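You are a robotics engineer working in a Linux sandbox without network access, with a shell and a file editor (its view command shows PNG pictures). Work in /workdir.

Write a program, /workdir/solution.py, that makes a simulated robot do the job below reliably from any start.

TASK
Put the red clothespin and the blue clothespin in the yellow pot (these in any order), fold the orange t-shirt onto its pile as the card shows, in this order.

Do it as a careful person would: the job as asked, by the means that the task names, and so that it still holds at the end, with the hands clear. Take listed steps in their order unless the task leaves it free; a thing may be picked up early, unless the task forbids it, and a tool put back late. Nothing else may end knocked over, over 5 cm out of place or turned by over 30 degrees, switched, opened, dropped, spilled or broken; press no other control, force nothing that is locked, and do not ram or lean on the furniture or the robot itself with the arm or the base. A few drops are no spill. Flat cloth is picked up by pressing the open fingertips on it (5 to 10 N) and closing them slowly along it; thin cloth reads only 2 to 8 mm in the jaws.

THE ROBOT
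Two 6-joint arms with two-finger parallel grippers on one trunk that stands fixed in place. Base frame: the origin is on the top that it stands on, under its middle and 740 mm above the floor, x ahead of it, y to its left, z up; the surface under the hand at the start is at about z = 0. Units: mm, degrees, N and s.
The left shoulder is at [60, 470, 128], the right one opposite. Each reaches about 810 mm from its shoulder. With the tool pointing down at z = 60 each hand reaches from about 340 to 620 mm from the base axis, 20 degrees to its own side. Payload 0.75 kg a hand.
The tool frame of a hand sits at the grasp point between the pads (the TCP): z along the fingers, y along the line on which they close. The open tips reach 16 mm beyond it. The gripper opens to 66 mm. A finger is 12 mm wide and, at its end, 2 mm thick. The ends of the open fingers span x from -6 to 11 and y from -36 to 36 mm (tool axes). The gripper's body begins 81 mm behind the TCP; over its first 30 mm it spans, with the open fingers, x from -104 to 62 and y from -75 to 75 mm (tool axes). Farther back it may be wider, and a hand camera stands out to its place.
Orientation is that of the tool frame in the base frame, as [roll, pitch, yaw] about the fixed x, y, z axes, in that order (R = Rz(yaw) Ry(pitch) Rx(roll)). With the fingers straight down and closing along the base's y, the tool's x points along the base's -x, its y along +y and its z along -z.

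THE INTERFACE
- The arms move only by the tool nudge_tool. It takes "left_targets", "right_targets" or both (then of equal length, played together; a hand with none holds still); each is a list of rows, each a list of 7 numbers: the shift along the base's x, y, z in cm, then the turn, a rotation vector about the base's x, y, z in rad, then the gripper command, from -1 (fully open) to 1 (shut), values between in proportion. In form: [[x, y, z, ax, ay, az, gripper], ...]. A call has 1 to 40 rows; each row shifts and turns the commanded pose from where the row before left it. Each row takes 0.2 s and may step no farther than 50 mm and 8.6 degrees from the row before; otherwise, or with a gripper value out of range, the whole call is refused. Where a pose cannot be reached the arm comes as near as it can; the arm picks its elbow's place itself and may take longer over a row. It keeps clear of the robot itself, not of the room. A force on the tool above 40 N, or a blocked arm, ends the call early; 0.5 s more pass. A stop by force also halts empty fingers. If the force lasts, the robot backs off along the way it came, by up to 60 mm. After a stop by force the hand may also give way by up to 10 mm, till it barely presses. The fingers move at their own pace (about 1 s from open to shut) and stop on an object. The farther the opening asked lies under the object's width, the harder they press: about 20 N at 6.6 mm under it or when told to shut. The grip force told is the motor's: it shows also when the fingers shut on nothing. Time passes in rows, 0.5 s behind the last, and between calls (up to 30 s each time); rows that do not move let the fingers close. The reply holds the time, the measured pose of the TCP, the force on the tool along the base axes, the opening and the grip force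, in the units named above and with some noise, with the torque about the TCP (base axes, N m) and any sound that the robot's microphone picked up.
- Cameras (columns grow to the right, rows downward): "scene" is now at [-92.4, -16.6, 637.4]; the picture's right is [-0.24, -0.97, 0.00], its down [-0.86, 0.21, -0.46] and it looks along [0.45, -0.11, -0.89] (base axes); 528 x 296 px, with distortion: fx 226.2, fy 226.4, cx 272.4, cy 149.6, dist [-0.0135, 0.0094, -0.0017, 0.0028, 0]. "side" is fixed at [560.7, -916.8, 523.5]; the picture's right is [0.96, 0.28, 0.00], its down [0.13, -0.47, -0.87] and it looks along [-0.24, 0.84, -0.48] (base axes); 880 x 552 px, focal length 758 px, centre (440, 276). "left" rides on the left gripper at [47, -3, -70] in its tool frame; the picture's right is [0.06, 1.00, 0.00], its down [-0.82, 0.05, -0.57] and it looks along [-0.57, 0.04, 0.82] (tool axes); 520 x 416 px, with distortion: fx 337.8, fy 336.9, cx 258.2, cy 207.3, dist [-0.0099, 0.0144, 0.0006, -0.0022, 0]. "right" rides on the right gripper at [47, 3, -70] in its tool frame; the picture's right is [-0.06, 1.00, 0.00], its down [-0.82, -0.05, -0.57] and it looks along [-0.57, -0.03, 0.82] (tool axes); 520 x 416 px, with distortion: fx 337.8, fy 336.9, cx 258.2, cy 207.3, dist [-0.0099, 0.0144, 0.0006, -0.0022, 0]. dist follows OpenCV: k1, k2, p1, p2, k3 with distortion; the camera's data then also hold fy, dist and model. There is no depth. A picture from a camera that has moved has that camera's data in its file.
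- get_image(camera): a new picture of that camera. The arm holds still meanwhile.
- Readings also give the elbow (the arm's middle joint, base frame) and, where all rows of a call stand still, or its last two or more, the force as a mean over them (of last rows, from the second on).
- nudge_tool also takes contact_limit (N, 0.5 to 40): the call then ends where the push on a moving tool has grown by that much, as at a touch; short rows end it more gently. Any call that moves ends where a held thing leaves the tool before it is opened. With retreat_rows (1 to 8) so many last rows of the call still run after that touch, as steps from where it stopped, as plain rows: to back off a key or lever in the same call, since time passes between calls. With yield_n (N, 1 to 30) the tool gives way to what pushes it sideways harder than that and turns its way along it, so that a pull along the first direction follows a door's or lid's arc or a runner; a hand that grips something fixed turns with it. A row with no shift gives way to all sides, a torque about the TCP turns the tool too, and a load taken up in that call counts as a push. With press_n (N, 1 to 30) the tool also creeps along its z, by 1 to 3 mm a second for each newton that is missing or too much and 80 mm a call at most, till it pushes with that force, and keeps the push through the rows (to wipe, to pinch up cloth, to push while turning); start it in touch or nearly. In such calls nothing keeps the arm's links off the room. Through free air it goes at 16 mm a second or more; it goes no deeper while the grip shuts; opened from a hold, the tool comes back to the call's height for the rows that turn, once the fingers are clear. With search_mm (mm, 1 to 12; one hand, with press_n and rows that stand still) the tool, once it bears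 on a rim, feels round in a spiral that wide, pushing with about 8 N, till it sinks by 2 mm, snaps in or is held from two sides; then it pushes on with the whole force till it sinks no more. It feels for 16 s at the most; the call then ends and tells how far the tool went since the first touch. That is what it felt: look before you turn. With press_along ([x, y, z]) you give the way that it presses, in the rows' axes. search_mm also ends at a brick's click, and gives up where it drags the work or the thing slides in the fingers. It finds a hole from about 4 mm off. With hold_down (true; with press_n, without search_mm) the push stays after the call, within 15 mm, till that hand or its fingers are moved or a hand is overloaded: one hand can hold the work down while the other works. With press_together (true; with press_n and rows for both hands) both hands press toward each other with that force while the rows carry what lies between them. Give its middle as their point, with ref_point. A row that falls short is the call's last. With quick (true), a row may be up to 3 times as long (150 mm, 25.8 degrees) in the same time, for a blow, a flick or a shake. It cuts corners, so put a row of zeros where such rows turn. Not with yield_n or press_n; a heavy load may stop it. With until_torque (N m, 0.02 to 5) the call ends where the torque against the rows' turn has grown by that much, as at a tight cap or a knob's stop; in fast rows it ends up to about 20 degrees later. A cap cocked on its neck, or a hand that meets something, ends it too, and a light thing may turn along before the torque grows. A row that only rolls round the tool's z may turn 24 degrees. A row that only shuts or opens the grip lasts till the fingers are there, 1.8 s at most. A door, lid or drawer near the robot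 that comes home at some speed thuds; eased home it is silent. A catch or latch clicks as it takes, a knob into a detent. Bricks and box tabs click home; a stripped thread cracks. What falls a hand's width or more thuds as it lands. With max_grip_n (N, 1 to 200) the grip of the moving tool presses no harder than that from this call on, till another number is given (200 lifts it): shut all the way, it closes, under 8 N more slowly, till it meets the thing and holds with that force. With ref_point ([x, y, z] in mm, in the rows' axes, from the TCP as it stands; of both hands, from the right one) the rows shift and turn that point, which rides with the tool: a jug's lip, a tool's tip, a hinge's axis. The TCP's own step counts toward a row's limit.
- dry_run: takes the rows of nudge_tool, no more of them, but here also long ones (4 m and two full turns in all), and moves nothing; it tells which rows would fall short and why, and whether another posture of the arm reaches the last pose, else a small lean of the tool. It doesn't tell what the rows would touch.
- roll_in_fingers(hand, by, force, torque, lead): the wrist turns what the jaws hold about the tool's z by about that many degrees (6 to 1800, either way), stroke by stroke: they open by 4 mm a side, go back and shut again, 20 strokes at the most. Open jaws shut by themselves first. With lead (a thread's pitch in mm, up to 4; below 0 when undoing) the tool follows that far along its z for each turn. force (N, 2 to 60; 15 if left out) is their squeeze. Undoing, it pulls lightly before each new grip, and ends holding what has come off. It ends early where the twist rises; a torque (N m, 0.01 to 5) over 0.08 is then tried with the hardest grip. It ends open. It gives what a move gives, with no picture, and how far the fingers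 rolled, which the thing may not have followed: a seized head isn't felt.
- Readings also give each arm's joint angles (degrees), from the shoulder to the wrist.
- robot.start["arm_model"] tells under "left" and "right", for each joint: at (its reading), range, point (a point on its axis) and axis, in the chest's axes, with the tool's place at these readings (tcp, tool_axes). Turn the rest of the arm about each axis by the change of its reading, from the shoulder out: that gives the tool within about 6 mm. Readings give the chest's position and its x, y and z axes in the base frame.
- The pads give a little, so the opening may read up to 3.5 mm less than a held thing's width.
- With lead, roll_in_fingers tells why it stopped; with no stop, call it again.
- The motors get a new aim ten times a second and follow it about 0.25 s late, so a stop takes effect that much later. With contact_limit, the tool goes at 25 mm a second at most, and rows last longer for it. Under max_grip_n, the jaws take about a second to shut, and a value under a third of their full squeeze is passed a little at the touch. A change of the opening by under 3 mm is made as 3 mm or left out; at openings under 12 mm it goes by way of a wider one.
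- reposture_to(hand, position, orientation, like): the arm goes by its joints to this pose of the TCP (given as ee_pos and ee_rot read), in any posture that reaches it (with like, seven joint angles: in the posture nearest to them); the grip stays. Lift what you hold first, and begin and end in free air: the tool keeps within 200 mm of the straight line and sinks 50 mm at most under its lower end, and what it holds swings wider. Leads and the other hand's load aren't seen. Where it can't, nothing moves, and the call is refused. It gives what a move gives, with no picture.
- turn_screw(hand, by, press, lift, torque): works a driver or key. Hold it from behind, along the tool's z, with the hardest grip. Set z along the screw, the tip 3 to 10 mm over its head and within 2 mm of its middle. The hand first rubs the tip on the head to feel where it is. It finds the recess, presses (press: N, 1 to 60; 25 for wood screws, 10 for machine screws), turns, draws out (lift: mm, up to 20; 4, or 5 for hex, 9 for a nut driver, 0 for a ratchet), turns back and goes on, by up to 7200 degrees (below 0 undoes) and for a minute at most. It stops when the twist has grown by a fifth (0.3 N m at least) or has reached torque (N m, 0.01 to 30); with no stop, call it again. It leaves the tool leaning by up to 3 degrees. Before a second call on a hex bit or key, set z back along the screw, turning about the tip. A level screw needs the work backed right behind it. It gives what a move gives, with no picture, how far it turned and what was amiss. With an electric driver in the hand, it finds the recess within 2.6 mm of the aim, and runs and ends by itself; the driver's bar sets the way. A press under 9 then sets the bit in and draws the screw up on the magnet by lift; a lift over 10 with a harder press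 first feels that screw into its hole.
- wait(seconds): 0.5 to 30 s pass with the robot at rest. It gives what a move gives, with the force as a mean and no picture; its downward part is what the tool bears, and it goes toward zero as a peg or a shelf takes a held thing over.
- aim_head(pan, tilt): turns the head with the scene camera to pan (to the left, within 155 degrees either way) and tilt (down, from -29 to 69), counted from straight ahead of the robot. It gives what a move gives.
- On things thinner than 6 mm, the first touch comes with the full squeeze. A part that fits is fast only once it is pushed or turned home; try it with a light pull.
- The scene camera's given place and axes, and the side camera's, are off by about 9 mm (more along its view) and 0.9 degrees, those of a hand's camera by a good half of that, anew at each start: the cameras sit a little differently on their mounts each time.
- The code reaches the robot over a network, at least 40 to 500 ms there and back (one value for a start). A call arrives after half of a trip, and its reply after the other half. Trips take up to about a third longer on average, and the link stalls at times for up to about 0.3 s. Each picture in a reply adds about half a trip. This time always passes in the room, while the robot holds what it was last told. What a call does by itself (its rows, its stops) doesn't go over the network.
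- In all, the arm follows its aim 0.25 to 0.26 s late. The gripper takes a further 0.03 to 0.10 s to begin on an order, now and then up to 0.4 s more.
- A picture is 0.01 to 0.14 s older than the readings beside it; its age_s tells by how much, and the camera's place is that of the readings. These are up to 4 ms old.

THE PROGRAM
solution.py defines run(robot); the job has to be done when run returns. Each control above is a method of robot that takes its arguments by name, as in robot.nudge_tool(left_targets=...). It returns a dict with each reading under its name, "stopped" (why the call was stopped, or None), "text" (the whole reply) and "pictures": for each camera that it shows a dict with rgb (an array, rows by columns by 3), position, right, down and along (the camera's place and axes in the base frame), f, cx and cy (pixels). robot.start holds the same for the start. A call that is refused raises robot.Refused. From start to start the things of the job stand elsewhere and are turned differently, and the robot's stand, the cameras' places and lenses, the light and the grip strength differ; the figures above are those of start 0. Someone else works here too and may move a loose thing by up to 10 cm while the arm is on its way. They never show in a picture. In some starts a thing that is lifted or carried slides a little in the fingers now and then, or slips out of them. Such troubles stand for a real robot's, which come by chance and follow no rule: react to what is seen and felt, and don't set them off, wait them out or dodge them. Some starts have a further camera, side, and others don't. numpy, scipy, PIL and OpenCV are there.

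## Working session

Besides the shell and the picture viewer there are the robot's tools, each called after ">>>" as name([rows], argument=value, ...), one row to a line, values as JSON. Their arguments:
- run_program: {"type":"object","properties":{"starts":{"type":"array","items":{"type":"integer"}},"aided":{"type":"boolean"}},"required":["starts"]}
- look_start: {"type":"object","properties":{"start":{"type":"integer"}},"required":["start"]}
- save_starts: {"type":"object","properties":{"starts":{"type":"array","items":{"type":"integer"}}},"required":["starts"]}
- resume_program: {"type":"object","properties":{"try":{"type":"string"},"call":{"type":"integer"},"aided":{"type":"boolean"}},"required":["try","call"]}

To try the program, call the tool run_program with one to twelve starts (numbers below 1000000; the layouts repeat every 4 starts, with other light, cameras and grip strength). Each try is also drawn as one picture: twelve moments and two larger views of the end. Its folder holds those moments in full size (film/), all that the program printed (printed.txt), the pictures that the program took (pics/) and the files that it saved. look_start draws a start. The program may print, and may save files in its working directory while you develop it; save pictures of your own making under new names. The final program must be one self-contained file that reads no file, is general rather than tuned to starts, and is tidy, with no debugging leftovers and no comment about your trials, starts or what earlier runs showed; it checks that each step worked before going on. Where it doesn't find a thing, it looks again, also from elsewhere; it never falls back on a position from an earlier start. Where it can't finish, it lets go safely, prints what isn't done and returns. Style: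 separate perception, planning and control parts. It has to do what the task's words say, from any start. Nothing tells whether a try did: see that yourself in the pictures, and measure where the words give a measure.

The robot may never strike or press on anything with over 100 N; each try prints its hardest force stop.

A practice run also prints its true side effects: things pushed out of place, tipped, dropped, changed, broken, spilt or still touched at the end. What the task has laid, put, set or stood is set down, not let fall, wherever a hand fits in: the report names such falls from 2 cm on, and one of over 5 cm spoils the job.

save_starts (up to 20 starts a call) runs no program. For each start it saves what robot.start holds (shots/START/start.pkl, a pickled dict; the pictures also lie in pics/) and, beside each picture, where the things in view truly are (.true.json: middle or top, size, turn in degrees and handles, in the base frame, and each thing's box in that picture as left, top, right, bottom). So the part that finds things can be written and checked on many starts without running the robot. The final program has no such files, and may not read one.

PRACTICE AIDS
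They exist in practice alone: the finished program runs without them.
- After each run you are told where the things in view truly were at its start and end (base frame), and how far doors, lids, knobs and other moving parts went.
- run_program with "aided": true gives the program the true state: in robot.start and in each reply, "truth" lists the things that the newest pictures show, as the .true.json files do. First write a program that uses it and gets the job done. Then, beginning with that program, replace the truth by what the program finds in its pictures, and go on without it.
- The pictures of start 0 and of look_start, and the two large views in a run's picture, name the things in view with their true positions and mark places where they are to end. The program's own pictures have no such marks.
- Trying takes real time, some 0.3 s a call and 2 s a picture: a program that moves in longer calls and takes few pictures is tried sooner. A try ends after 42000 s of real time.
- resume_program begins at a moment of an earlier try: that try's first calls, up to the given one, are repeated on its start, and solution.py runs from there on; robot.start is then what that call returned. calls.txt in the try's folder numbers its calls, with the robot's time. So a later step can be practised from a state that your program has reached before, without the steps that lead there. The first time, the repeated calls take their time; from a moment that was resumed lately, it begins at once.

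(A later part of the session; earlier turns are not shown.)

```bash
cd /workdir; cat p/1geometry.py p/2perception.py
```

```text
"""Puts the two clothespins in the pot, then folds the orange t-shirt onto its pile.

The shirt is unfolded by hanging it from its tips, laid out face down between pot and pile, and
folded as on the card. Only one hand reaches the pile, so the pile is slid to where both hands can
lay the folded shirt on it, and slid back afterwards. Units: mm, degrees and N, in the base frame.
"""
import math
from collections import namedtuple

import cv2
import numpy as np
from scipy.optimize import least_squares
from scipy.spatial import cKDTree
from scipy.spatial.transform import Rotation


class Trouble(Exception):
    """A step that did not work."""


# ================================================================ geometry

UP = np.array([0., 0., 1.])
AHEAD, LEFT = np.eye(2)


def norm(vector):
    return float(np.linalg.norm(vector))


def unit(vector):
    return np.asarray(vector, float) / max(norm(vector), 1e-9)


def heading(vector):
    return math.degrees(math.atan2(vector[1], vector[0]))


def compass(degrees):
    return np.array([math.cos(math.radians(degrees)), math.sin(math.radians(degrees))])


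def turned(vector):
    """A level direction, turned a quarter to the left."""
    return np.array([-vector[1], vector[0]])


def wrap(degrees, period=360.):
    return (degrees + period / 2) % period - period / 2


def point(xy, z):
    return np.array([xy[0], xy[1], z], float)


def spun(vector):
    """The matrix of a rotation vector."""
    return cv2.Rodrigues(np.asarray(vector, float))[0]


def twist_between(first, second):
    return Rotation.from_matrix(second @ first.T).as_rotvec()


class Frame(namedtuple('Frame', 'origin up scale', defaults=(1.,))):
    """A shirt's own axes on the top: v runs along up from the hem's middle, u to the left of it."""

    @property
    def across(self):
        return turned(self.up)

    def way(self, *uv):
        return np.reshape(uv, (-1, 2)).squeeze() @ np.array([self.across, self.up])

    def place(self, *uv):
        return self.origin + self.scale * self.way(*uv)

    def local(self, points):
        return (points - self.origin) @ np.array([self.across, self.up]).T / self.scale


class Line(namedtuple('Line', 'at normal')):
    def depth(self, points):
        return (points - self.at) @ self.normal

    def mirrored(self, points):
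        return points - 2 * np.multiply.outer(self.depth(points), self.normal)

    def mirrored_ways(self, ways):
        return self.mirrored(self.at + ways) - self.at


class Box(namedtuple('Box', 'middle axis length width')):
    def corners(self):
        return np.array([self.middle + along * self.axis * self.length / 2 + across * turned(self.axis) * self.width / 2
                         for along, across in ((1, 1), (1, -1), (-1, -1), (-1, 1))])

    def beyond(self, points):
        """How far points lie outside the box; below zero inside it."""
        local = np.abs((points - self.middle) @ np.array([self.axis, turned(self.axis)]).T)
        return (local - [self.length / 2, self.width / 2]).max(-1)

    def facing(self, way):
        """The same box, described by the axis nearest to a direction."""
        if abs(self.axis @ way) < abs(turned(self.axis) @ way):
            return Box(self.middle, turned(self.axis), self.width, self.length).facing(way)
        return self._replace(axis=self.axis * math.copysign(1, self.axis @ way))


# ================================================================ perception

CELL = 2.
GRID = np.array([-80., -660.]) + CELL * np.stack(np.mgrid[:350, :660], -1)
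COLOURS = {'orange': (11, 37, .36), 'yellow': (39, 68, .4), 'red': (-20, 10, .36),
           'blue': (176, 245, .25), 'green': (80, 175, .09)}    # hue from, hue to, least saturation
PIN_HEIGHT, POT_HEIGHT, PILE_HEIGHT = 17., 40., 42.
RIM_WIDTH = 8.

# Half of the spread shirt's outline as (u, v): each part with the corner at which it ends.
HALF_OUTLINE = (('hem', (156, 0)), ('side', (157, 247)), ('armpit', (194, 238)), ('cuff', (248, 315)),
                ('sleeve', (146, 382)), ('shoulder', (52, 425)), ('neck', (0, 416)))
TELLING = {'hem': .6, 'side': .6, 'armpit': 2., 'cuff': 1.6, 'sleeve': 1.2, 'shoulder': 1., 'neck': 1.4}
SHIRT_LENGTH = 425.
CHEST_PRINT = (0., 308.)


class View:
    """One picture with its camera's geometry."""

    def __init__(self, picture, shift=(0., 0., 0.), twist=np.eye(3)):
        self.rgb = np.asarray(picture['rgb'])
        self.eye = np.asarray(picture['position'], float) + shift
        self.axes = twist @ np.column_stack([picture[name] for name in ('right', 'down', 'along')])
        self.lens = np.array([[picture['f'], 0, picture['cx']],
                              [0, picture.get('fy', picture['f']), picture['cy']], [0, 0, 1.]])
        self.dist = np.asarray(picture.get('dist', np.zeros(5)), float)

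    def pixels(self, points):
        local = (np.asarray(points, float) - self.eye) @ self.axes
        x, y = np.moveaxis(np.clip(local[..., :2] / np.maximum(local[..., 2:], 1e-3), -2.5, 2.5), -1, 0)
        k1, k2, p1, p2, k3 = self.dist
        r2 = x * x + y * y
        radial = 1 + r2 * (k1 + r2 * (k2 + r2 * k3))
        bent = np.stack([x * radial + 2 * p1 * x * y + p2 * (r2 + 2 * x * x),
                         y * radial + p1 * (r2 + 2 * y * y) + 2 * p2 * x * y], -1)
        return bent * np.diag(self.lens)[:2] + self.lens[:2, 2]

    def sample(self, image, points):
        return cv2.remap(image, self.pixels(points).astype(np.float32), None, cv2.INTER_LINEAR)

    def table_white(self):
        """The colour of the bare top, by which a picture's cast is taken out."""
        colours = self.sample(self.rgb, np.insert(GRID[70:240:2, 80:-80:2], 2, 0, -1)).reshape(-1, 3).astype(float)
        pale = colours[(np.ptp(colours, axis=1) < .3 * colours.max(1)) & (colours.min(1) > 60)]
        if len(pale) < 50:
            return np.full(3, 200.)
        return np.median(pale[pale.sum(1) >= np.median(pale.sum(1))], 0)


class Sheet:
    """A picture redrawn on a plane, true to scale for things in that plane."""

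    def __init__(self, view, white, points):
        rgb = view.sample((view.rgb / white).astype(np.float32), points)
        hue, self.saturation, self.value = cv2.split(cv2.cvtColor(rgb, cv2.COLOR_RGB2HSV))
        # Glare cuts off red and so turns orange toward yellow, but it leaves orange its greater share of blue.
        glaring = (rgb[..., 0] * white[0] > 240) & (rgb[..., 2] > .47 * rgb[..., 1]) & (hue > 30) & (hue < 50)
        self.hue = np.where(glaring, 30., wrap(hue - 120) + 120)

    def mask(self, colour, strength=1.):
        first, last, least = COLOURS[colour]
        return (self.hue > first) & (self.hue < last) & (self.saturation > least * strength) & (self.value > .12)


def grown(mask, by):
    size = 2 * int(round(abs(by) / CELL)) + 1
    change = cv2.dilate if by > 0 else cv2.erode
    return change(mask.astype(np.uint8), cv2.getStructuringElement(cv2.MORPH_ELLIPSE, (size, size))) > 0


def patches(mask):
    """The largest connected parts of a mask, largest first."""
    count, labels, stats, _ = cv2.connectedComponentsWithStats(mask.astype(np.uint8))
    return [labels == 1 + index for index in np.argsort(-stats[1:count, cv2.CC_STAT_AREA])[:6]]


def area(mask):
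    return mask.sum() * CELL ** 2


def solid(mask, least):
    """The largest patch of a mask without specks and holes, or None if it is under an area."""
    for patch in patches(grown(grown(grown(mask, -2), 4), -2))[:1]:
        rim = cv2.findContours(patch.astype(np.uint8), cv2.RETR_EXTERNAL, cv2.CHAIN_APPROX_SIMPLE)[0]
        whole = cv2.fillPoly(np.zeros(patch.shape, np.uint8), rim, 1) > 0
        if area(whole) > least:
            return whole
    return None


def drawn(polygon):
    cells = np.round((polygon - GRID[0, 0]) / CELL).astype(np.int32)[:, ::-1]
    return cv2.fillPoly(np.zeros(GRID.shape[:2], np.uint8), [cells], 1) > 0


def hull(mask):
    """The convex shape around a mask's largest patch and the patches near it."""
    points = GRID[grown(grown(mask, -2), 2)]
    near = points[np.linalg.norm(points - GRID[patches(mask)[0]].mean(0), axis=1) < 120]
    return drawn(cv2.convexHull(near.astype(np.float32))[:, 0])


def rim_of(mask):
    """The points of a patch's outline with their outward directions."""
    rim = max(cv2.findContours(mask.astype(np.uint8), cv2.RETR_EXTERNAL, cv2.CHAIN_APPROX_NONE)[0], key=len)
    columns, rows = rim[::2, 0].T
    slope = np.stack(np.gradient(cv2.GaussianBlur(mask.astype(np.float32), (0, 0), 2.)), -1)[rows, columns]
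    normals = -slope / np.maximum(np.linalg.norm(slope, axis=1, keepdims=True), 1e-6)
    return GRID[rows, columns] + normals * CELL / 2, normals


def box_of(mask):
    """The box along a patch's straight sides; round corners and small bumps do not count."""
    points, normals = rim_of(mask)
    angles = np.degrees(np.arctan2(normals[:, 1], normals[:, 0]))
    angle = max(range(90), key=lambda tried: np.sum(np.abs(wrap(angles - tried, 90)) < 10))
    for _ in range(3):
        ways = np.array([compass(angle + quarter) for quarter in (0, 90, 180, 270)])
        sides = [points[normals @ way > .9] if np.sum(normals @ way > .9) > 3 else points for way in ways]
        reach = [np.percentile(side @ way, 60) for side, way in zip(sides, ways)]
        moments = np.zeros(2)
        for side, way, far in zip(sides, ways, reach):
            near = side[np.abs(side @ way - far) < 7]
            if len(near) > 3:
                along, out = (near - near.mean(0)) @ turned(way), (near - near.mean(0)) @ way
                moments += along @ along, -along @ out
        angle += heading(moments)
    middle = ways[0] * (reach[0] - reach[2]) / 2 + ways[1] * (reach[1] - reach[3]) / 2
    return Box(middle, ways[0], reach[0] + reach[2], reach[1] + reach[3])


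def shirt_model(step=6.):
    """Points along the spread shirt's outline, their outward directions, their parts, and the polygon."""
    points, normals, parts = [], [], []
    corners = np.array([(0, 0)] + [corner for _, corner in HALF_OUTLINE], float)
    for side in (1, -1):
        for (part, _), start, end in zip(HALF_OUTLINE, corners, corners[1:]):
            count = round(norm(end - start) / step)
            points += [(start + (end - start) * (index + .5) / count) * (side, 1) for index in range(count)]
            normals += [-turned(unit(end - start)) * (side, 1)] * count
            parts += [(part, side)] * count
    return np.array(points), np.array(normals), parts, np.vstack([corners, corners[-2:0:-1] * (-1, 1)])


MODEL_POINTS, MODEL_NORMALS, MODEL_PARTS, MODEL_POLYGON = shirt_model()
MODEL_WEIGHTS = np.array([TELLING[part] for part, _ in MODEL_PARTS])


def likely_frames(points, normals, crease, count=16, cell=10., size=140):
    """Lets each pair of like-facing points of picture and model vote for where the shirt lies."""
    corner = points.mean(0) - cell * size / 2
    middle = np.array([0., SHIRT_LENGTH / 2])
    middles = corner + cell * (np.stack(np.mgrid[:size, :size], -1) + .5)
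    found = []
    for angle in range(0, 360, 4):
        frame = Frame(np.zeros(2), compass(angle))
        seen, modelled = np.nonzero(normals @ frame.way(MODEL_NORMALS).T > .96)
        cells = ((points[seen] - frame.way(MODEL_POINTS - middle)[modelled] - corner) / cell).astype(int)
        votes = np.bincount(np.clip(cells, 0, size - 1) @ (size, 1), MODEL_WEIGHTS[modelled], size * size)
        votes = cv2.GaussianBlur(votes.reshape(size, size), (3, 3), .7)
        votes[crease.depth(middles) < (90 if abs(frame.up @ crease.normal) < .24 else -15)] = 0
        for _ in range(2):
            row, column = np.unravel_index(votes.argmax(), votes.shape)
            found.append((votes[row, column], frame._replace(origin=middles[row, column] - frame.way(middle))))
            votes[max(row - 4, 0):row + 5, max(column - 4, 0):column + 5] = 0
    frames = []
    for _, frame in sorted(found, key=lambda entry: -entry[0]):
        if not any(frame.up @ kept.up > .985 and norm(frame.place(middle) - kept.place(middle)) < 40 for kept in frames):
            frames.append(frame)
        if len(frames) == count:
            break
    return frames


def straight_edge(points, normals, outward):
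    """The line along the longest straight piece of an outline that faces about outward."""
    facing = points[normals @ outward > .8]
    if len(facing) < 8:
        raise Trouble('no straight edge is seen')

    def along(angle):
        depths = facing @ compass(angle)
        near = np.abs(depths - depths[:, None]) < 4
        return facing[near[near.sum(1).argmax()]]

    piece = max((along(heading(outward) + change) for change in range(-20, 21, 2)), key=len)
    normal = np.linalg.eigh(np.cov(piece.T))[1][:, 0]
    return Line(piece.mean(0), normal * math.copysign(1, -normal @ outward))


class Outline:
    """Points with their outward directions, onto which a frame's marks can be drawn."""

    def __init__(self, points, normals):
        self.points = points
        self.tree = cKDTree(np.hstack([points, normals * 16]))

    def snapped(self, start, marks, mark_normals, reaches, stiffness):
        """The best frame near a first guess, and by how much each mark misses. Stiffness: of turn and scale."""
        frame = start
        for reach in reaches:
            placed, ways = frame.place(marks), frame.way(mark_normals)
            misses, nearest = self.tree.query(np.hstack([placed, ways * 16]))
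            weights = np.maximum(1 - (misses / reach) ** 2, 0)[:, None]
            middle = placed.mean(0)
            levers = (placed - middle) / 200
            effects = weights * np.column_stack([ways, np.sum(levers * ways[:, ::-1] * (1, -1), 1), np.sum(levers * ways, 1)])
            offsets = np.sum((self.points[nearest] - placed) * ways * weights, 1)
            strayed = 200 * np.array([start.across @ frame.up, frame.scale - start.scale])
            *shift, turn, growth = np.linalg.solve(effects.T @ effects + np.diag([.3, .3, *stiffness]),
                                                   effects.T @ offsets - (0, 0, *(strayed * stiffness)))
            frame = Frame(np.zeros(2), unit(frame.up + frame.across * turn / 200), frame.scale + growth / 200)
            frame = frame._replace(origin=middle + shift - frame.place(marks.mean(0)))
        return frame, misses


class Fit(namedtuple('Fit', 'frame crease score found')):
    """The shirt as a flat model whose part before the crease is folded over; found marks its outline's points."""

    def place(self, u, v):
        at = self.frame.place(u, v)
        return at if self.crease.depth(at) > 0 else self.crease.mirrored(at)

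    def way(self, u, v, way):
        way = self.frame.way(way)
        return way if self.crease.depth(self.frame.place(u, v)) > 0 else self.crease.mirrored_ways(way)

    def seen(self, part, side, near=None):
        """The share of a part of the outline that was found; of all of it, or of what is near a point (u, v)."""
        chosen = np.array([name == (part, side) for name in MODEL_PARTS])
        if near is not None:
            chosen &= np.linalg.norm(MODEL_POINTS - near, axis=1) < 90
        return self.found[chosen].mean()

    def overlap(self, u, v):
        """How deep a point lies within the part on the crease's other side; below zero clear of it."""
        twin = self.frame.local(self.crease.mirrored(self.frame.place(u, v)))
        return cv2.pointPolygonTest(MODEL_POLYGON.astype(np.float32), tuple(twin.tolist()), True)


def fit_shirt(mask):
    """Lays the model on a patch, as a shirt comes to lie that is drawn toward the robot by two points."""
    points, normals = rim_of(mask)
    crease = straight_edge(points, normals, -AHEAD)
    free = (crease.depth(points) > 14) | (normals @ crease.normal > -.7)
    points = np.vstack([points[free], crease.mirrored(points[free])])
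    normals = np.vstack([normals[free], crease.mirrored_ways(normals[free])])
    outline, beyond, wide = Outline(points, normals), crease.depth(GRID) > 0, grown(mask, 10)

    def refined(guess):
        frame, misses = outline.snapped(guess, MODEL_POINTS, MODEL_NORMALS, (22, 18, 15, 13, 11, 10, 10, 10), (.1, 4))
        polygon = frame.place(MODEL_POLYGON)
        covered = drawn(polygon) | drawn(crease.mirrored(polygon))
        amiss = area(mask & beyond & ~grown(covered, 10)) / 30 + area(covered & beyond & ~wide) / 60
        return Fit(frame, crease, 6 * MODEL_WEIGHTS @ np.maximum(1 - (misses / 14) ** 2, 0) - amiss, misses < 14)

    return max(map(refined, likely_frames(points, normals, crease)), key=lambda fit: fit.score)


def lasting_part(u, v):
    """The near fold and the collar of a shirt, which the later folds leave as they are."""
    return (u < -40) & (v > 30) | (u < 70) & (v > 385)


class Landmarks:
    """A patch's outline, or a part of it, in a frame's own axes; by it the frame is found again."""

    def __init__(self, mask, frame, part=None):
        points, normals = rim_of(mask)
        kept = part(*frame.local(points).T) if part else slice(None)
        self.marks = frame.local(points[kept])
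        self.normals = normals[kept] @ np.array([frame.across, frame.up]).T

    def track(self, mask, frame, from_v=-np.inf):
        """Where the frame has been dragged to, by the marks beyond some v."""
        kept = self.marks[:, 1] > from_v
        return Outline(*rim_of(mask)).snapped(frame, self.marks[kept], self.normals[kept],
                                              (40, 32, 25, 18, 14, 11, 9, 9), (.5, 1e3))[0]

    def follow(self, mask, up):
        """Where the frame has gone with the whole patch, however far, if it points about along up."""
        return self.track(mask, Frame(rim_of(mask)[0].mean(0) - Frame(0, up).way(self.marks.mean(0)), up))


def tip_of(mask, merit):
    """The point of a patch's outline with most merit, and the direction from there into the cloth."""
    points, _ = rim_of(mask)
    tip = points[np.argmax(merit(points))]
    cloth = GRID[mask]
    return tip, unit(cloth[np.linalg.norm(cloth - tip, axis=1) < 45].mean(0) - tip)


def edges_at(mask, frame, u=None, v=None):
    """The least and greatest u that a patch covers at some v, or the other way round."""
    us, vs = frame.local(GRID[mask]).T
    line = vs[np.abs(us - u) < 5] if v is None else us[np.abs(vs - v) < 5]
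    if not len(line):
        raise Trouble('the t-shirt is no longer where it was laid')
    return line.min(), line.max()


class Scene:
    """What one picture shows on the top."""

    def __init__(self, view, edge=None):
        self.view = view
        self.white = view.table_white()
        self.plans = {}
        self.edge = edge or self.front_edge()
        self.top = (GRID[..., 0] > -10) & (GRID[..., 0] < self.edge + 25) & (np.abs(GRID[..., 1]) < 610)

    def plan(self, z):
        if z not in self.plans:
            self.plans[z] = Sheet(self.view, self.white, np.insert(GRID, 2, z, -1))
        return self.plans[z]

    def footprint(self, colour, *heights):
        """What has a colour at all these heights; so the sides of a thick thing do not widen it."""
        return np.all([self.top] + [self.plan(z).mask(colour) for z in heights], 0)

    def front_edge(self):
        """How far ahead the top ends."""
        bare = (self.plan(0).saturation < .09) & (self.plan(0).value > .6)
        share = bare[:, np.abs(GRID[0, :, 1]) < 280].mean(1)
        rows = np.flatnonzero(GRID[:, 0, 0] > 380)[:-5]
        drops = [share[row - 5:row].mean() - share[row:row + 5].mean() for row in rows]
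        return float(GRID[rows[np.argmax(drops)], 0, 0])

    def pot(self):
        masks = [self.footprint('yellow', z) for z in (4, POT_HEIGHT - 2)]
        if any(solid(mask, 1500) is None for mask in masks):
            return None
        mask = solid(hull(masks[0]) & hull(masks[1]), 4000)
        return None if mask is None else box_of(mask)

    def way_into_pot(self, colour, held, pin, pot):
        """In a hand's picture, the level way from the held pin's middle to the pot's; None if one is not seen.

        Both are cut off by the picture's near edge, so they are measured from their far ends."""
        axes, middles = np.array([pot.axis, turned(pot.axis)]), []
        for shade, z, box, within in (('yellow', POT_HEIGHT, pot, 125), (colour, held[2] + PIN_HEIGHT - 2, pin, 60)):
            near = np.linalg.norm(GRID - held[:2], axis=-1) < within
            along, across = axes @ GRID[self.footprint(shade, z) & near].T
            if len(along) < 20 or shade == 'yellow' and abs(np.ptp(across) - pot.width) > 25:
                return None
            middles.append((np.sort(along)[-3] - box.length / 2, np.percentile(across, (.5, 99.5)).mean()))
        return np.subtract(*middles) @ axes

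    def in_pot(self, colour):
        """In a picture from above, whether a pin lies in the pot and clear of its rim. Glare may pale it there."""
        pot = self.pot()
        if pot is None:
            return False
        beyond = pot.beyond(GRID)
        found = self.plan(POT_HEIGHT - 2).mask(colour, np.where(beyond < -RIM_WIDTH, .5, 1.)) & (beyond < 20)
        return area(found) > 250 and np.percentile(beyond[found], 99) < -RIM_WIDTH

    def pile(self, least=20000):
        mask = solid(self.footprint('green', PILE_HEIGHT - 14, PILE_HEIGHT - 4), least)
        return None if mask is None else box_of(mask).facing(AHEAD)

    def shirt_on_pile(self):
        return self.shirt(PILE_HEIGHT + 7, PILE_HEIGHT + 25)

    def pin(self, colour, z=PIN_HEIGHT / 2, within=True):
        mask = self.footprint(colour, z) & within
        for other in ('orange', 'green'):
            large = solid(self.footprint(other, z), 9000)
            if large is not None:
                mask &= ~grown(large, 12 if other == 'orange' else 30)
        for patch in patches(grown(mask, 4)):
            if 350 < area(patch & mask) < 3200:
                points = GRID[patch & mask]
                axis = np.linalg.eigh(np.cov(points.T))[1][:, 1]
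                along, across = ((points - points.mean(0)) @ way for way in (axis, turned(axis)))
                if 45 < np.ptp(along) < 110 and np.ptp(across) < 42:
                    middle = points.mean(0) + axis * (along.min() + along.max()) / 2
                    return Box(middle, axis, np.ptp(along), np.ptp(across))
        return None

    def shirt(self, *heights):
        return solid(self.footprint('orange', *heights), 6000)

    def shows_print(self, frame):
        chest = np.linalg.norm(GRID - frame.place(CHEST_PRINT), axis=-1) < 32
        return area(chest & ~self.plan(4).mask('orange')) > 400

    def wrinkles(self, frame):
        """How dark, in percent, the darkest streaks on the shirt's back are."""
        u, v = np.moveaxis(frame.local(GRID), -1, 0)
        cloth = grown(self.plan(4).mask('orange'), -6).astype(np.float32)
        light = np.log(self.plan(4).value + .02) * cloth
        fine, coarse = (cv2.GaussianBlur(light, (0, 0), size) / (cv2.GaussianBlur(cloth, (0, 0), size) + 1e-4)
                        for size in (2., 9.))
        back = (cloth > 0) & (u > -95) & (u < 130) & (v > 40) & (v < 350)
        return 100 * np.percentile((coarse - fine)[back], 99) if back.any() else 100.

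    def hanging_length(self, held):
        """How far the shirt hangs down from a point."""
        way = unit(held[:2] - self.view.eye[:2])
        drop, aside = np.mgrid[0:held[2]:CELL, -170:170:CELL]
        points = held - drop[..., None] * UP + aside[..., None] * point(turned(way), 0)
        mask = solid(Sheet(self.view, self.white, points).mask('orange'), 1000)
        return 0. if mask is None else float(drop[mask].max())


def find_fingertips(view, at, turn):
    """The pixel of the shut fingers' point, which is darker than its shadow on the top; None if unclear."""
    tip, root = view.pixels([at, at - 36 * turn[:, 2]])
    way = unit(tip - root)
    scale = norm(at - view.eye) / view.lens[0, 0]
    along, across = np.mgrid[-70:60, -60:61] / scale
    pixels = (tip + along[..., None] * way + across[..., None] * turned(way)).astype(np.float32)
    light = cv2.remap((view.rgb / view.table_white()).max(2).astype(np.float32), pixels, None, cv2.INTER_CUBIC)
    dark = light < np.percentile(light[10:50, 35:-35], 20) + .11
    labels = cv2.connectedComponents(dark.astype(np.uint8))[1]
    finger = labels == np.bincount(labels[10:50][dark[10:50]]).argmax()
    last = np.flatnonzero(finger.any(1))[-1]
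    if 25 < last < 125 and finger[last - 8].sum() <= 22 and finger[last - 20].sum() <= 36:
        return pixels[last, int(round(np.nonzero(finger[last - 4:last + 1])[1].mean()))]
    return None


def fit_camera(picture, tips, pixels):
    """The shift and turn of a camera that put the fingertips where they were seen."""
    def camera(change):
        return change[:3], spun(change[3:] / 1000)

    def misses(change):
        seen = (View(picture, *camera(change)).pixels(tips) - pixels).ravel()
        return np.r_[seen / np.sqrt(1 + np.abs(seen) / 2) / 1.2, change[:3] / 8, change[3:] / 14]

    return camera(least_squares(misses, np.zeros(6), x_scale=10).x)
```

```bash
cd /workdir; cat p/3planning.py
```

```text
# ================================================================ planning: the arms' reach

HANDS = ('left', 'right')
SIDE = {'left': 1., 'right': -1.}
OTHER = {'left': 'right', 'right': 'left'}
SHOULDER = {hand: np.array([60., 470. * SIDE[hand], 128.]) for hand in HANDS}
UPPER_ARM, FOREARM, HAND = 306., 300., 216.
TIP = 16.           # the fingertips lie this far beyond the TCP
OPENING = 66.
EMPTY, FIRM = .1, 1.3       # what shut fingers read with nothing in them, and at least with a good hold on cloth
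ROLL_RANGE = 166.
LONG_REACH = 575.   # beyond it a hand cannot point straight down at the top
UPRIGHT = np.zeros(2)

Pose = namedtuple('Pose', 'at turn gap', defaults=(None,) * 3)      # at: the point between the fingertips
# deeper: how the grasp is shifted after a miss; firm: what the shut fingers read with all the layers wanted
Grasp = namedtuple('Grasp', 'at yaw gap deeper lean height firm', defaults=(np.zeros(2), UPRIGHT, 18., FIRM))


def leaned(turn, lean):
    """Swings the fingertips toward a level vector, by as many degrees as it is long."""
    return spun(point(-turned(lean), 0) * math.pi / 180) @ turn


def orient(yaw, lean=UPRIGHT):
    """Fingers down, closing across the heading yaw; then leaned."""
    return leaned(spun(UP * math.radians(yaw)) @ np.diag([-1., 1., -1.]), lean)


def yaw_of(turn):
    return heading(turn[:, 1]) - 90


def outward(hand, at):
    return unit(at[:2] - SHOULDER[hand][:2])


def joints(hand, at, turn):
    """Elbow-up joint angles: base, shoulder, elbow, forearm roll, wrist pitch, tool roll."""
    wrist = at - HAND * turn[:, 2] - SHOULDER[hand]
    span = norm(wrist)
    if not 150 < span < UPPER_ARM + FOREARM - 4:
        return None
    line = math.atan2(math.hypot(*wrist[:2]), wrist[2])
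    upper = line - math.acos((UPPER_ARM ** 2 + span ** 2 - FOREARM ** 2) / (2 * UPPER_ARM * span))
    fore = line + math.acos((FOREARM ** 2 + span ** 2 - UPPER_ARM ** 2) / (2 * FOREARM * span))
    base = heading(wrist)
    ahead = compass(base)
    forearm = np.array([point(ahead * math.cos(fore), -math.sin(fore)), point(turned(ahead), 0),
                        point(ahead * math.sin(fore), math.cos(fore))])
    tool = forearm @ turn
    shoulder = math.degrees(upper) - 11.3
    return np.array([base, shoulder, math.degrees(fore) - shoulder, heading((tool[0, 2], -tool[1, 2])),
                     math.degrees(math.acos(min(1., max(-1., tool[2, 2])))), heading((-tool[2, 0], -tool[2, 1]))])


def slack(hand, at, turn):
    """Degrees left before a joint's end, a straight elbow or a straight wrist."""
    angles = joints(hand, at, turn)
    if angles is None:
        return -90.
    _, shoulder, elbow, roll, pitch, _ = angles
    return min(70 - shoulder, shoulder + 100, elbow - 34, 170 - elbow, 160 - abs(roll), pitch - 14, 125 - pitch)


def tool_roll(hand, pose):
    angles = joints(hand, pose.at, pose.turn)
    return 0. if angles is None else angles[5]


def unwound(hand, before, pose):
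    """The pose, rolled back as far as it would wind the wrist past its end."""
    start = tool_roll(hand, before)
    roll = start + wrap(tool_roll(hand, pose) - start)
    excess = roll - np.clip(roll, -ROLL_RANGE, ROLL_RANGE)
    return pose._replace(turn=pose.turn @ spun(UP * math.radians(excess)))


def reaching(hand, at, turn, way=None):
    """The turn, leaned along a way no farther than the arm needs to get there."""
    way = outward(hand, at) if way is None else way
    best, most = turn, slack(hand, at, turn)
    for degrees in [*range(2, 110, 2), *range(-2, -40, -2)]:
        if most > 5:
            break
        tried = leaned(turn, way * degrees)
        left = slack(hand, at, tried)
        if left > most + .5:
            best, most = tried, left
    return best


def stance(hand, xy, z, yaw, lean=UPRIGHT, gap=None):
    """A pose within reach; what lean the reach asks for keeps both fingertips level, if it can."""
    at = point(xy, z)
    share = compass(yaw) @ outward(hand, at)
    turn = reaching(hand, at, orient(yaw, lean), compass(yaw) * np.sign(share) if abs(share) > .7 else None)
    return Pose(at, turn if slack(hand, at, turn) > 5 else reaching(hand, at, orient(yaw, lean)), gap)


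def parked(hand):
    """Out of the head camera's sight of the top's middle, pot and pile."""
    return Pose(np.array([200., 400. * SIDE[hand], 285.]), orient(-40 * SIDE[hand]), OPENING)


def yaw_for(hand, at, closing):
    """The yaw at which the jaws close along a direction, with the wrist least rolled."""
    ahead = heading(outward(hand, at))
    return ahead + wrap(heading(closing) + 90 - ahead, 180)


def grasp_along(hand, at, closing, gap, deeper, **more):
    return Grasp(at, yaw_for(hand, at, closing), gap, deeper, **more)


def tilts(hand, at, closing):
    """Whether a long reach would lean the hand so that only one of its open fingertips gets down."""
    return norm(at - SHOULDER[hand][:2]) > LONG_REACH and abs(closing @ outward(hand, at)) > .7


def can_pinch(hand, at, edge, reach=690.):
    return 175 < norm(at - SHOULDER[hand][:2]) < reach and at[0] < edge - 12 and norm(at) > 95


# ================================================================ planning: spreading the shirt

HEM_HAND, COLLAR_HAND = 'left', 'right'
DIAGONAL = 460.     # between the grasps on a hem corner and on the opposite sleeve
HEAP_AREA = 46000.
SURE_FIT = 480.

# How the shirt is held by two hands: their distance, how far it hangs down from them, the y of the
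# hem hand, and for each hand the x at which it lets go and how much higher it goes than the other.
Drape = namedtuple('Drape', 'span depth hem_y ends lifts')


def free_lane(pot, pile):
    """The y range that pot and pile leave free."""
    ys = np.concatenate([box.corners()[:, 1] for box in (pot, pile) if box])
    return ys[ys < 0].max(initial=-330.), ys[ys > 0].min(initial=360.) - 10


def heap_grasp(mask, edge, pile):
    """A hand and a place well inside the cloth, as near to the top's middle as may be."""
    depth = cv2.distanceTransform(mask.astype(np.uint8), cv2.DIST_L2, 5) * CELL
    merit = np.minimum(depth, 60) - .15 * np.linalg.norm(GRID - (280, -40), axis=-1)
    merit[~mask | (GRID[..., 0] > edge - 25) | (np.linalg.norm(GRID, axis=-1) < 100)] = -1e3
    at = GRID[np.unravel_index(merit.argmax(), merit.shape)]
    hand = COLLAR_HAND if can_pinch(COLLAR_HAND, at, edge, 620) else HEM_HAND
    return hand, Grasp(at, heading(outward(hand, at)), OPENING, height=40. + PILE_HEIGHT * (pile.beyond(at) < 30))


def tip_grasp(hand, tip, inward):
    """One finger beyond the tip and one on the cloth, or one on either side where that keeps them level."""
    if tilts(hand, tip, inward):
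        return grasp_along(hand, tip + inward * 22, turned(inward), 50., 12 * inward)
    return grasp_along(hand, tip + inward * 12, inward, 50., 12 * inward)


def stray_grasp(mask, edge, attempt):
    """For cloth of unknown shape: a hand and an outlying tip, which is sought another way at each attempt."""
    way = compass((0, -45, 0, 45)[attempt % 4])
    for hand in HANDS[::-1] if way[1] < 0 else HANDS:
        tip, inward = tip_of(mask, lambda rim: rim @ way - [1e3 * (not can_pinch(hand, at, edge)) for at in rim])
        if can_pinch(hand, tip, edge):
            return hand, tip_grasp(hand, tip, inward)
    raise Trouble('the t-shirt lies out of reach')


def hang_pose(hand, z=540.):
    xy = np.array([370., -65. * SIDE[hand]])
    return stance(hand, xy, z, heading(outward(hand, xy)))


def trail_way(hand, length, lane, to_the_end):
    """Lays the hanging shirt down so that its lowest tip ends alone, where the other hand reaches it."""
    top = np.clip(length + 15, 220, 540)
    xy = np.array([165., np.clip(190. * SIDE[hand], lane[0] + 80, lane[1] - 80)])
    heights = [max(top - 250, 60)] + [45] * to_the_end
    return [hang_pose(hand, top)] + [stance(hand, xy, z, heading(outward(hand, xy))) for z in heights]


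def sleeve_grasp(fit, side):
    """On a sleeve's upper edge, a little beyond the shoulder seam; None unless that lies flat and free."""
    uv = 182 * side, 350
    at, overlap = fit.place(*uv), fit.overlap(*uv)
    worse, better = sorted(fit.seen(part, side) for part in ('sleeve', 'cuff'))
    if fit.score + 100 * worse < SURE_FIT + 20 or better < .6 or overlap > -5 or fit.crease.depth(at) < 70:
        return None
    out = fit.way(*uv, (.55 * side, .84))
    if tilts(COLLAR_HAND, at, out):
        return grasp_along(COLLAR_HAND, at - 4 * out, turned(outward(COLLAR_HAND, at)), 40., -6 * out)
    if overlap > -40:
        return grasp_along(COLLAR_HAND, at + 6 * out, out, 34., -3 * out)
    far = norm(at - SHOULDER[COLLAR_HAND][:2]) > LONG_REACH
    return grasp_along(COLLAR_HAND, at, out if far else fit.way(*uv, (.94 * side, .34)), 44., -6 * out)


def hem_grasp(mask, fit, side, gap=44.):
    """On a hem corner that lies flat and free, or is drawn out to a tip at the crease; else None."""
    uv = 156 * side, 0
    corner = fit.place(*uv)
    flat = fit.crease.depth(corner) > 70
    out, within = (fit.way(*uv, (.7 * side, -.7)), 45) if flat else (unit(corner - fit.place(0, 200)), 100)
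    tip, inward = tip_of(mask, lambda points: points @ out - 1e3 * (np.linalg.norm(points - corner, axis=1) > within))
    if fit.score < SURE_FIT or norm(tip - corner) > within or flat and fit.overlap(143 * side, 16) > -15:
        return None
    if flat and norm(tip - SHOULDER[HEM_HAND][:2]) < 600:
        return grasp_along(HEM_HAND, tip + fit.way(*uv, (-gap / 4 * side, 14)), fit.way(*uv, (1, 0)), gap, -5 * out)
    return tip_grasp(HEM_HAND, tip, inward)


def side_grasps(mask, fit, edge, gap=44.):
    """A hem corner and the sleeve of the same side, if the hands that are to hold them reach them."""
    for side in (1, -1):
        grasps = {HEM_HAND: hem_grasp(mask, fit, side, gap), COLLAR_HAND: sleeve_grasp(fit, side)}
        if all(grasp and can_pinch(hand, grasp.at, edge) for hand, grasp in grasps.items()):
            line = grasps[COLLAR_HAND].at - grasps[HEM_HAND].at
            if 280 < norm(line) < 400 and abs(wrap(heading(line) + 90)) < 75:
                return grasps
    return None


def corner_grasp(mask, fit, edge):
    """A sleeve for the collar hand or a hem corner for the hem hand; the shirt then hangs by a diagonal."""
    sides = sorted((1, -1), key=lambda side: -fit.place(156 * side, 0)[0])
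    options = [(COLLAR_HAND, sleeve_grasp(fit, side)) for side in sides]
    options += [(HEM_HAND, hem_grasp(mask, fit, side)) for side in sides]
    return next(((hand, grasp) for hand, grasp in options if grasp and can_pinch(hand, grasp.at, edge)), None)


def diagonal_drape(lane, reached=DIAGONAL):
    """Where the soft arms fell short of the span they hold less than a diagonal, and so they ease off."""
    span = max(DIAGONAL - 5 * max(DIAGONAL - 16 - reached, 0), 345.)
    hem_y = min(max(DIAGONAL / 2, lane[0] + 35 + DIAGONAL), lane[1] - 20) - (DIAGONAL - span) / 2
    return Drape(span, 320., hem_y, dict.fromkeys(HANDS, 135.), dict.fromkeys(HANDS, 0.))


def side_drape(grasps, lane):
    span = np.clip(norm(grasps[HEM_HAND].at - grasps[COLLAR_HAND].at) + 10, 342, 356)
    hem_y = min(max(200., lane[0] + 12 + SHIRT_LENGTH), lane[1] - 15) - 14
    return Drape(span, 405., hem_y, {HEM_HAND: 98., COLLAR_HAND: 68.}, {HEM_HAND: 0., COLLAR_HAND: 50.})


def drape_y(hand, drape):
    return drape.hem_y - drape.span * (hand != HEM_HAND)


def raising_ways(held, drape, edge):
    """Lifts the shirt by both hands and hangs it beyond the top's edge."""
    line = (held[HEM_HAND].at - held[COLLAR_HAND].at)[:2]
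    swing = wrap(90 - heading(line))
    middle = ((held[HEM_HAND].at + held[COLLAR_HAND].at)[:2] / 2 + (edge - 110, drape.hem_y - drape.span / 2)) / 2
    ways = {}
    for hand, (at, turn, _) in held.items():
        yaw = yaw_of(turn)
        between = middle + compass(heading(line) + .7 * swing) * SIDE[hand] * min(norm(line), drape.span) / 2
        hanging = stance(hand, (edge + 45, drape_y(hand, drape)), drape.depth + drape.lifts[hand] / 2, yaw + swing)
        ways[hand] = [stance(hand, at, max(at[2], 60), yaw), stance(hand, between, .55 * drape.depth, yaw + .7 * swing),
                      stance(hand, hanging.at - (105, 5 * SIDE[hand], 0), hanging.at[2], yaw + swing), hanging]
    return ways


def laying_ways(held, drape, edge):
    """Draws the hanging shirt back over the top's edge, which smooths it."""
    ways = {}
    for hand, pose in held.items():
        y, lift, low = drape_y(hand, drape), drape.lifts[hand], .53 * drape.depth
        ways[hand] = [stance(hand, (x, y - inward * SIDE[hand]), z, yaw_of(pose.turn)) for x, inward, z in (
            (edge + 50, 0, low + lift), (edge - 60 - .6 * lift, 0, .46 * low + .9 * lift),
            (edge - 200 - .8 * lift, 0, 44 + .4 * lift), (drape.ends[hand], 4, 16))]
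    return ways


def lies_flat(fit, held, leeway):
    """Spread out, with the hem on the hem hand's side and both hands on the near edge."""
    hem, sleeve = (fit.frame.local(held[hand].at[:2]) for hand in (HEM_HAND, COLLAR_HAND))
    parts = fit.seen('hem', 1, (156, 0)), fit.seen('side', 1), fit.seen('sleeve', 1), fit.seen('shoulder', 1)
    return (abs(wrap(heading(fit.frame.up) + 90)) < 12 and min(parts) > .75 and abs(fit.frame.scale - 1.02) < .055
            and all(np.abs(hem - (-135, 20)) < 30 + leeway) and all(np.abs(sleeve - (-163, 350)) < 36 + leeway))


# ================================================================ planning: folding

NEAR, FAR = -1, 1       # the shirt's sides, by the sign of u
CHEST_HALF = 85.        # half the folded shirt's width
HEM_HALF = 63.          # the hem ends beneath and spreads on the way, so it is made narrower
SPARE = {NEAR: 8.5, FAR: 5.5}       # by how much a fold comes to lie within the line aimed at
HEM_FROM, HEM_TO = 22., 340.        # the v at which the hem is taken and laid down
FLAP_GAP = 32.          # a small opening gathers little of a flap
STRIP_ROWS = np.arange(50., 331., 20.)

# leans: each hand's own; backward: added on the way; steep: how soon the hands rise to their full arch
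Fold = namedtuple('Fold', 'ends height leans backward steep')


def fold_line(side, v):
    return side * np.interp(v, (20, 350), (HEM_HALF, CHEST_HALF))


def strip_misses(mask, frame):
    """By how much, along u, each edge misses its fold line, in each row."""
    edges = np.array([edges_at(mask, frame, v=v) for v in STRIP_ROWS]).T
    return {side: edge - fold_line(side, STRIP_ROWS) for side, edge in zip((NEAR, FAR), edges)}


def side_fold(frame, held, side):
    """Takes the held edge to its mirror image across that side's fold line."""
    hem, chest = (frame.place(fold_line(side, v) + SPARE[side] * side, v) for v in (20, 350))
    line = Line(hem, turned(unit(chest - hem)))
    ends = {hand: line.mirrored(pose.at[:2]) for hand, pose in held.items()}
    return Fold(ends, 17., dict.fromkeys(HANDS, UPRIGHT), 30., 6.)


def hem_fold(mask, frame):
    """Each hand takes one folded edge by the hem, with all its layers; returns the grasps and the fold."""
    edges = dict(zip((NEAR, FAR), edges_at(mask, frame, v=HEM_FROM + 3)))
    shift = -np.mean(list(edges.values()))
    grasps, ends = {}, {}
    for hand, side in ((HEM_HAND, FAR), (COLLAR_HAND, NEAR)):
        inward = -side * frame.across
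        grasps[hand] = grasp_along(hand, frame.place(edges[side] - 12 * side, HEM_FROM), inward, 50., 4 * inward,
                                   lean=17 * inward, height=24., firm=2.3)
        ends[hand] = frame.place(edges[side] + shift - 9 * side, HEM_TO)
    return grasps, Fold(ends, 34., {hand: grasp.lean for hand, grasp in grasps.items()}, 0., 2.5)


def fold_ways(held, fold):
    """An arch from each hand to its end, the hand leaning back from what it lays down."""
    ways = {}
    for hand, (at, turn, _) in held.items():
        travel = fold.ends[hand] - at[:2]
        ways[hand] = []
        for part in np.arange(1, 7) / 6:
            arch = .39 * norm(travel) * math.sin(math.pi * part) * min(fold.steep * part, 1)
            ways[hand].append(stance(hand, at[:2] + travel * (1 - math.cos(math.pi * part)) / 2,
                                     12 + (fold.height - 12) * part + arch,
                                     yaw_of(turn), fold.leans[hand] - unit(travel) * fold.backward * part))
    return ways


def packet_lengths(mask, frame):
    """From the collar to the folded end, on either side."""
    return [frame.scale * (SHIRT_LENGTH - edges_at(mask, frame, u=side * CARRY_HALF)[0]) for side in (NEAR, FAR)]


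def packet_faults(mask, frame, pile):
    """By how much a shirt with its hem folded up is skewed, too long or short, and too wide."""
    lengths = packet_lengths(mask, frame)
    u, v = frame.local(GRID[mask]).T
    return abs(lengths[0] - lengths[1]), abs(np.mean(lengths) - pile.length), np.abs(u).max() - CHEST_HALF


# ================================================================ planning: onto the pile

DOCK_X, DOCK_HEADING = 288., -13.       # where both hands reach the pile
CARRY_HALF = 62.    # half the distance between the hands on the folded end
CARRY_LEAN = 20.
CARRY_DEPTH = 14.   # how far within the folded end they hold it
END_LEAD = 4.       # how far the folded end is ahead of the fingertips that draw it


def packet_grasps(mask, frame):
    """The folded end, to either side of the collar's axis, with one finger of each hand scooping under it."""
    grasps = {}
    for hand in HANDS:
        u = SIDE[hand] * CARRY_HALF / frame.scale
        grasps[hand] = Grasp(frame.place(u, edges_at(mask, frame, u=u)[0] + CARRY_DEPTH), heading(frame.across), 54.,
                             8 * frame.up, frame.way(-SIDE[hand] * (CARRY_LEAN - 2), 20), 34., 4.4)
    return grasps


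def dock_for(grasps, pile):
    """The pile's place beside the folded shirt, with room for the hands between them."""
    y = max(grasp.at[1] for grasp in grasps.values()) + 82 + pile.width / 2
    return pile._replace(middle=np.array([DOCK_X, max(y, 130.)]), axis=compass(DOCK_HEADING))


def carry_pair(middle, z, yaw, lean=UPRIGHT):
    """Both hands side by side, leaned apart so that their bodies clear each other."""
    return {hand: stance(hand, middle + SIDE[hand] * CARRY_HALF * compass(yaw), z, yaw,
                         lean - SIDE[hand] * CARRY_LEAN * compass(yaw)) for hand in HANDS}


def pair_over(pile, along, above, lean):
    return carry_pair(pile.middle + along * pile.axis, PILE_HEIGHT + above, heading(turned(pile.axis)), -lean * pile.axis)


def packet_ways(grasps, frame, pile):
    """Lifts the folded end, turns the chest to the robot and leans the shirt against the pile's near edge."""
    start = np.mean([grasp.at for grasp in grasps.values()], 0)
    top = norm(frame.place(0, SHIRT_LENGTH) - start) + 38
    yaw, last_yaw = heading(frame.across), heading(turned(pile.axis))
    lifted, before = start + 60 * frame.up, pile.middle - 172 * pile.axis
    pairs = [carry_pair(start + 25 * frame.up, 90, yaw), carry_pair(lifted, 190, yaw), carry_pair(lifted, top, yaw)]
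    pairs += [carry_pair(lifted + (before - lifted) * part, top, yaw + (last_yaw - yaw) * part)
              for part in (.25, .5, .75, 1)]
    pairs += [pair_over(pile, -148, top - 40, 0), pair_over(pile, -86, 140, 10)]
    return {hand: [pair[hand] for pair in pairs] for hand in HANDS}


def drawing_pairs(pile, length):
    """The stops at which a folded shirt of some length is drawn farther onto the pile, till it lies on its middle."""
    last = .6 * length - 19
    return [pair_over(pile, *stop) for stop in ((14, 76, 25), (last - 30, 40, 38), (last, 36, 40), (last, 26, 40))]


def drawing_miss(mask, pile, hand, goal, at):
    """How far a hand's part of the folded end lies short of where it should be, and how far the hand is too low."""
    end = edges_at(mask, Frame(pile.middle, pile.axis), u=SIDE[hand] * (CARRY_HALF - 14))[1]
    short = (goal[:2] - pile.middle) @ pile.axis + END_LEAD - end
    return np.clip(point(short * pile.axis, max(goal[2] - at[2], 0)), -25, 25)


def lay_faults(mask, pile):
    """By how much a shirt on the pile differs from it in size, misses its edges, and sticks out of its own box."""
    rim = rim_of(mask)[0]
    local = Frame(pile.middle, pile.axis).local(rim)
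    full = np.array([pile.width + 14, pile.length + 18])        # with its rounded sides and its collar's points
    misses = np.array([local.max(0), -local.min(0)]) - full / 2
    return np.abs(misses.sum(0)).max(), np.abs(misses).max(), box_of(mask).beyond(rim).max()


def pile_track(pile, goal):
    """The places on the arc that takes the pile nearest to a goal; pushed on a long side, it goes square to that."""
    travel = goal.middle[1] - pile.middle[1]

    def place(turn, part):
        chord = turned(compass(heading(pile.axis) + turn * part / 2))
        return pile._replace(middle=pile.middle + chord * travel * part / chord[1],
                             axis=compass(heading(pile.axis) + turn * part))

    def miss(turn):
        end = place(turn, 1)
        return math.hypot(norm(end.middle - goal.middle), 3 * wrap(heading(end.axis) - heading(goal.axis)))

    best = min(np.linspace(-1, 1, 31) * math.degrees(abs(travel) / 400), key=miss)
    return [place(best, part) for part in np.linspace(0, 1, 2 + int(abs(travel) / 35))]


def pile_push(pile, goal):
    """A hand, its touches on the pile's side, each with the way into it, and where they leave the pile."""
    track = pile_track(pile, goal)
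    sign = math.copysign(1, goal.middle[1] - pile.middle[1])
    touches = [(place.middle - sign * turned(place.axis) * (place.width / 2 + 4), sign * turned(place.axis))
               for place in track]
    if sign < 0 or touches[0][0][1] > 130:
        return 'left', touches, track[-1]
    count = sum(at[1] < 178 for at, _ in touches)
    return 'right', touches[:count], track[count - 1]
```

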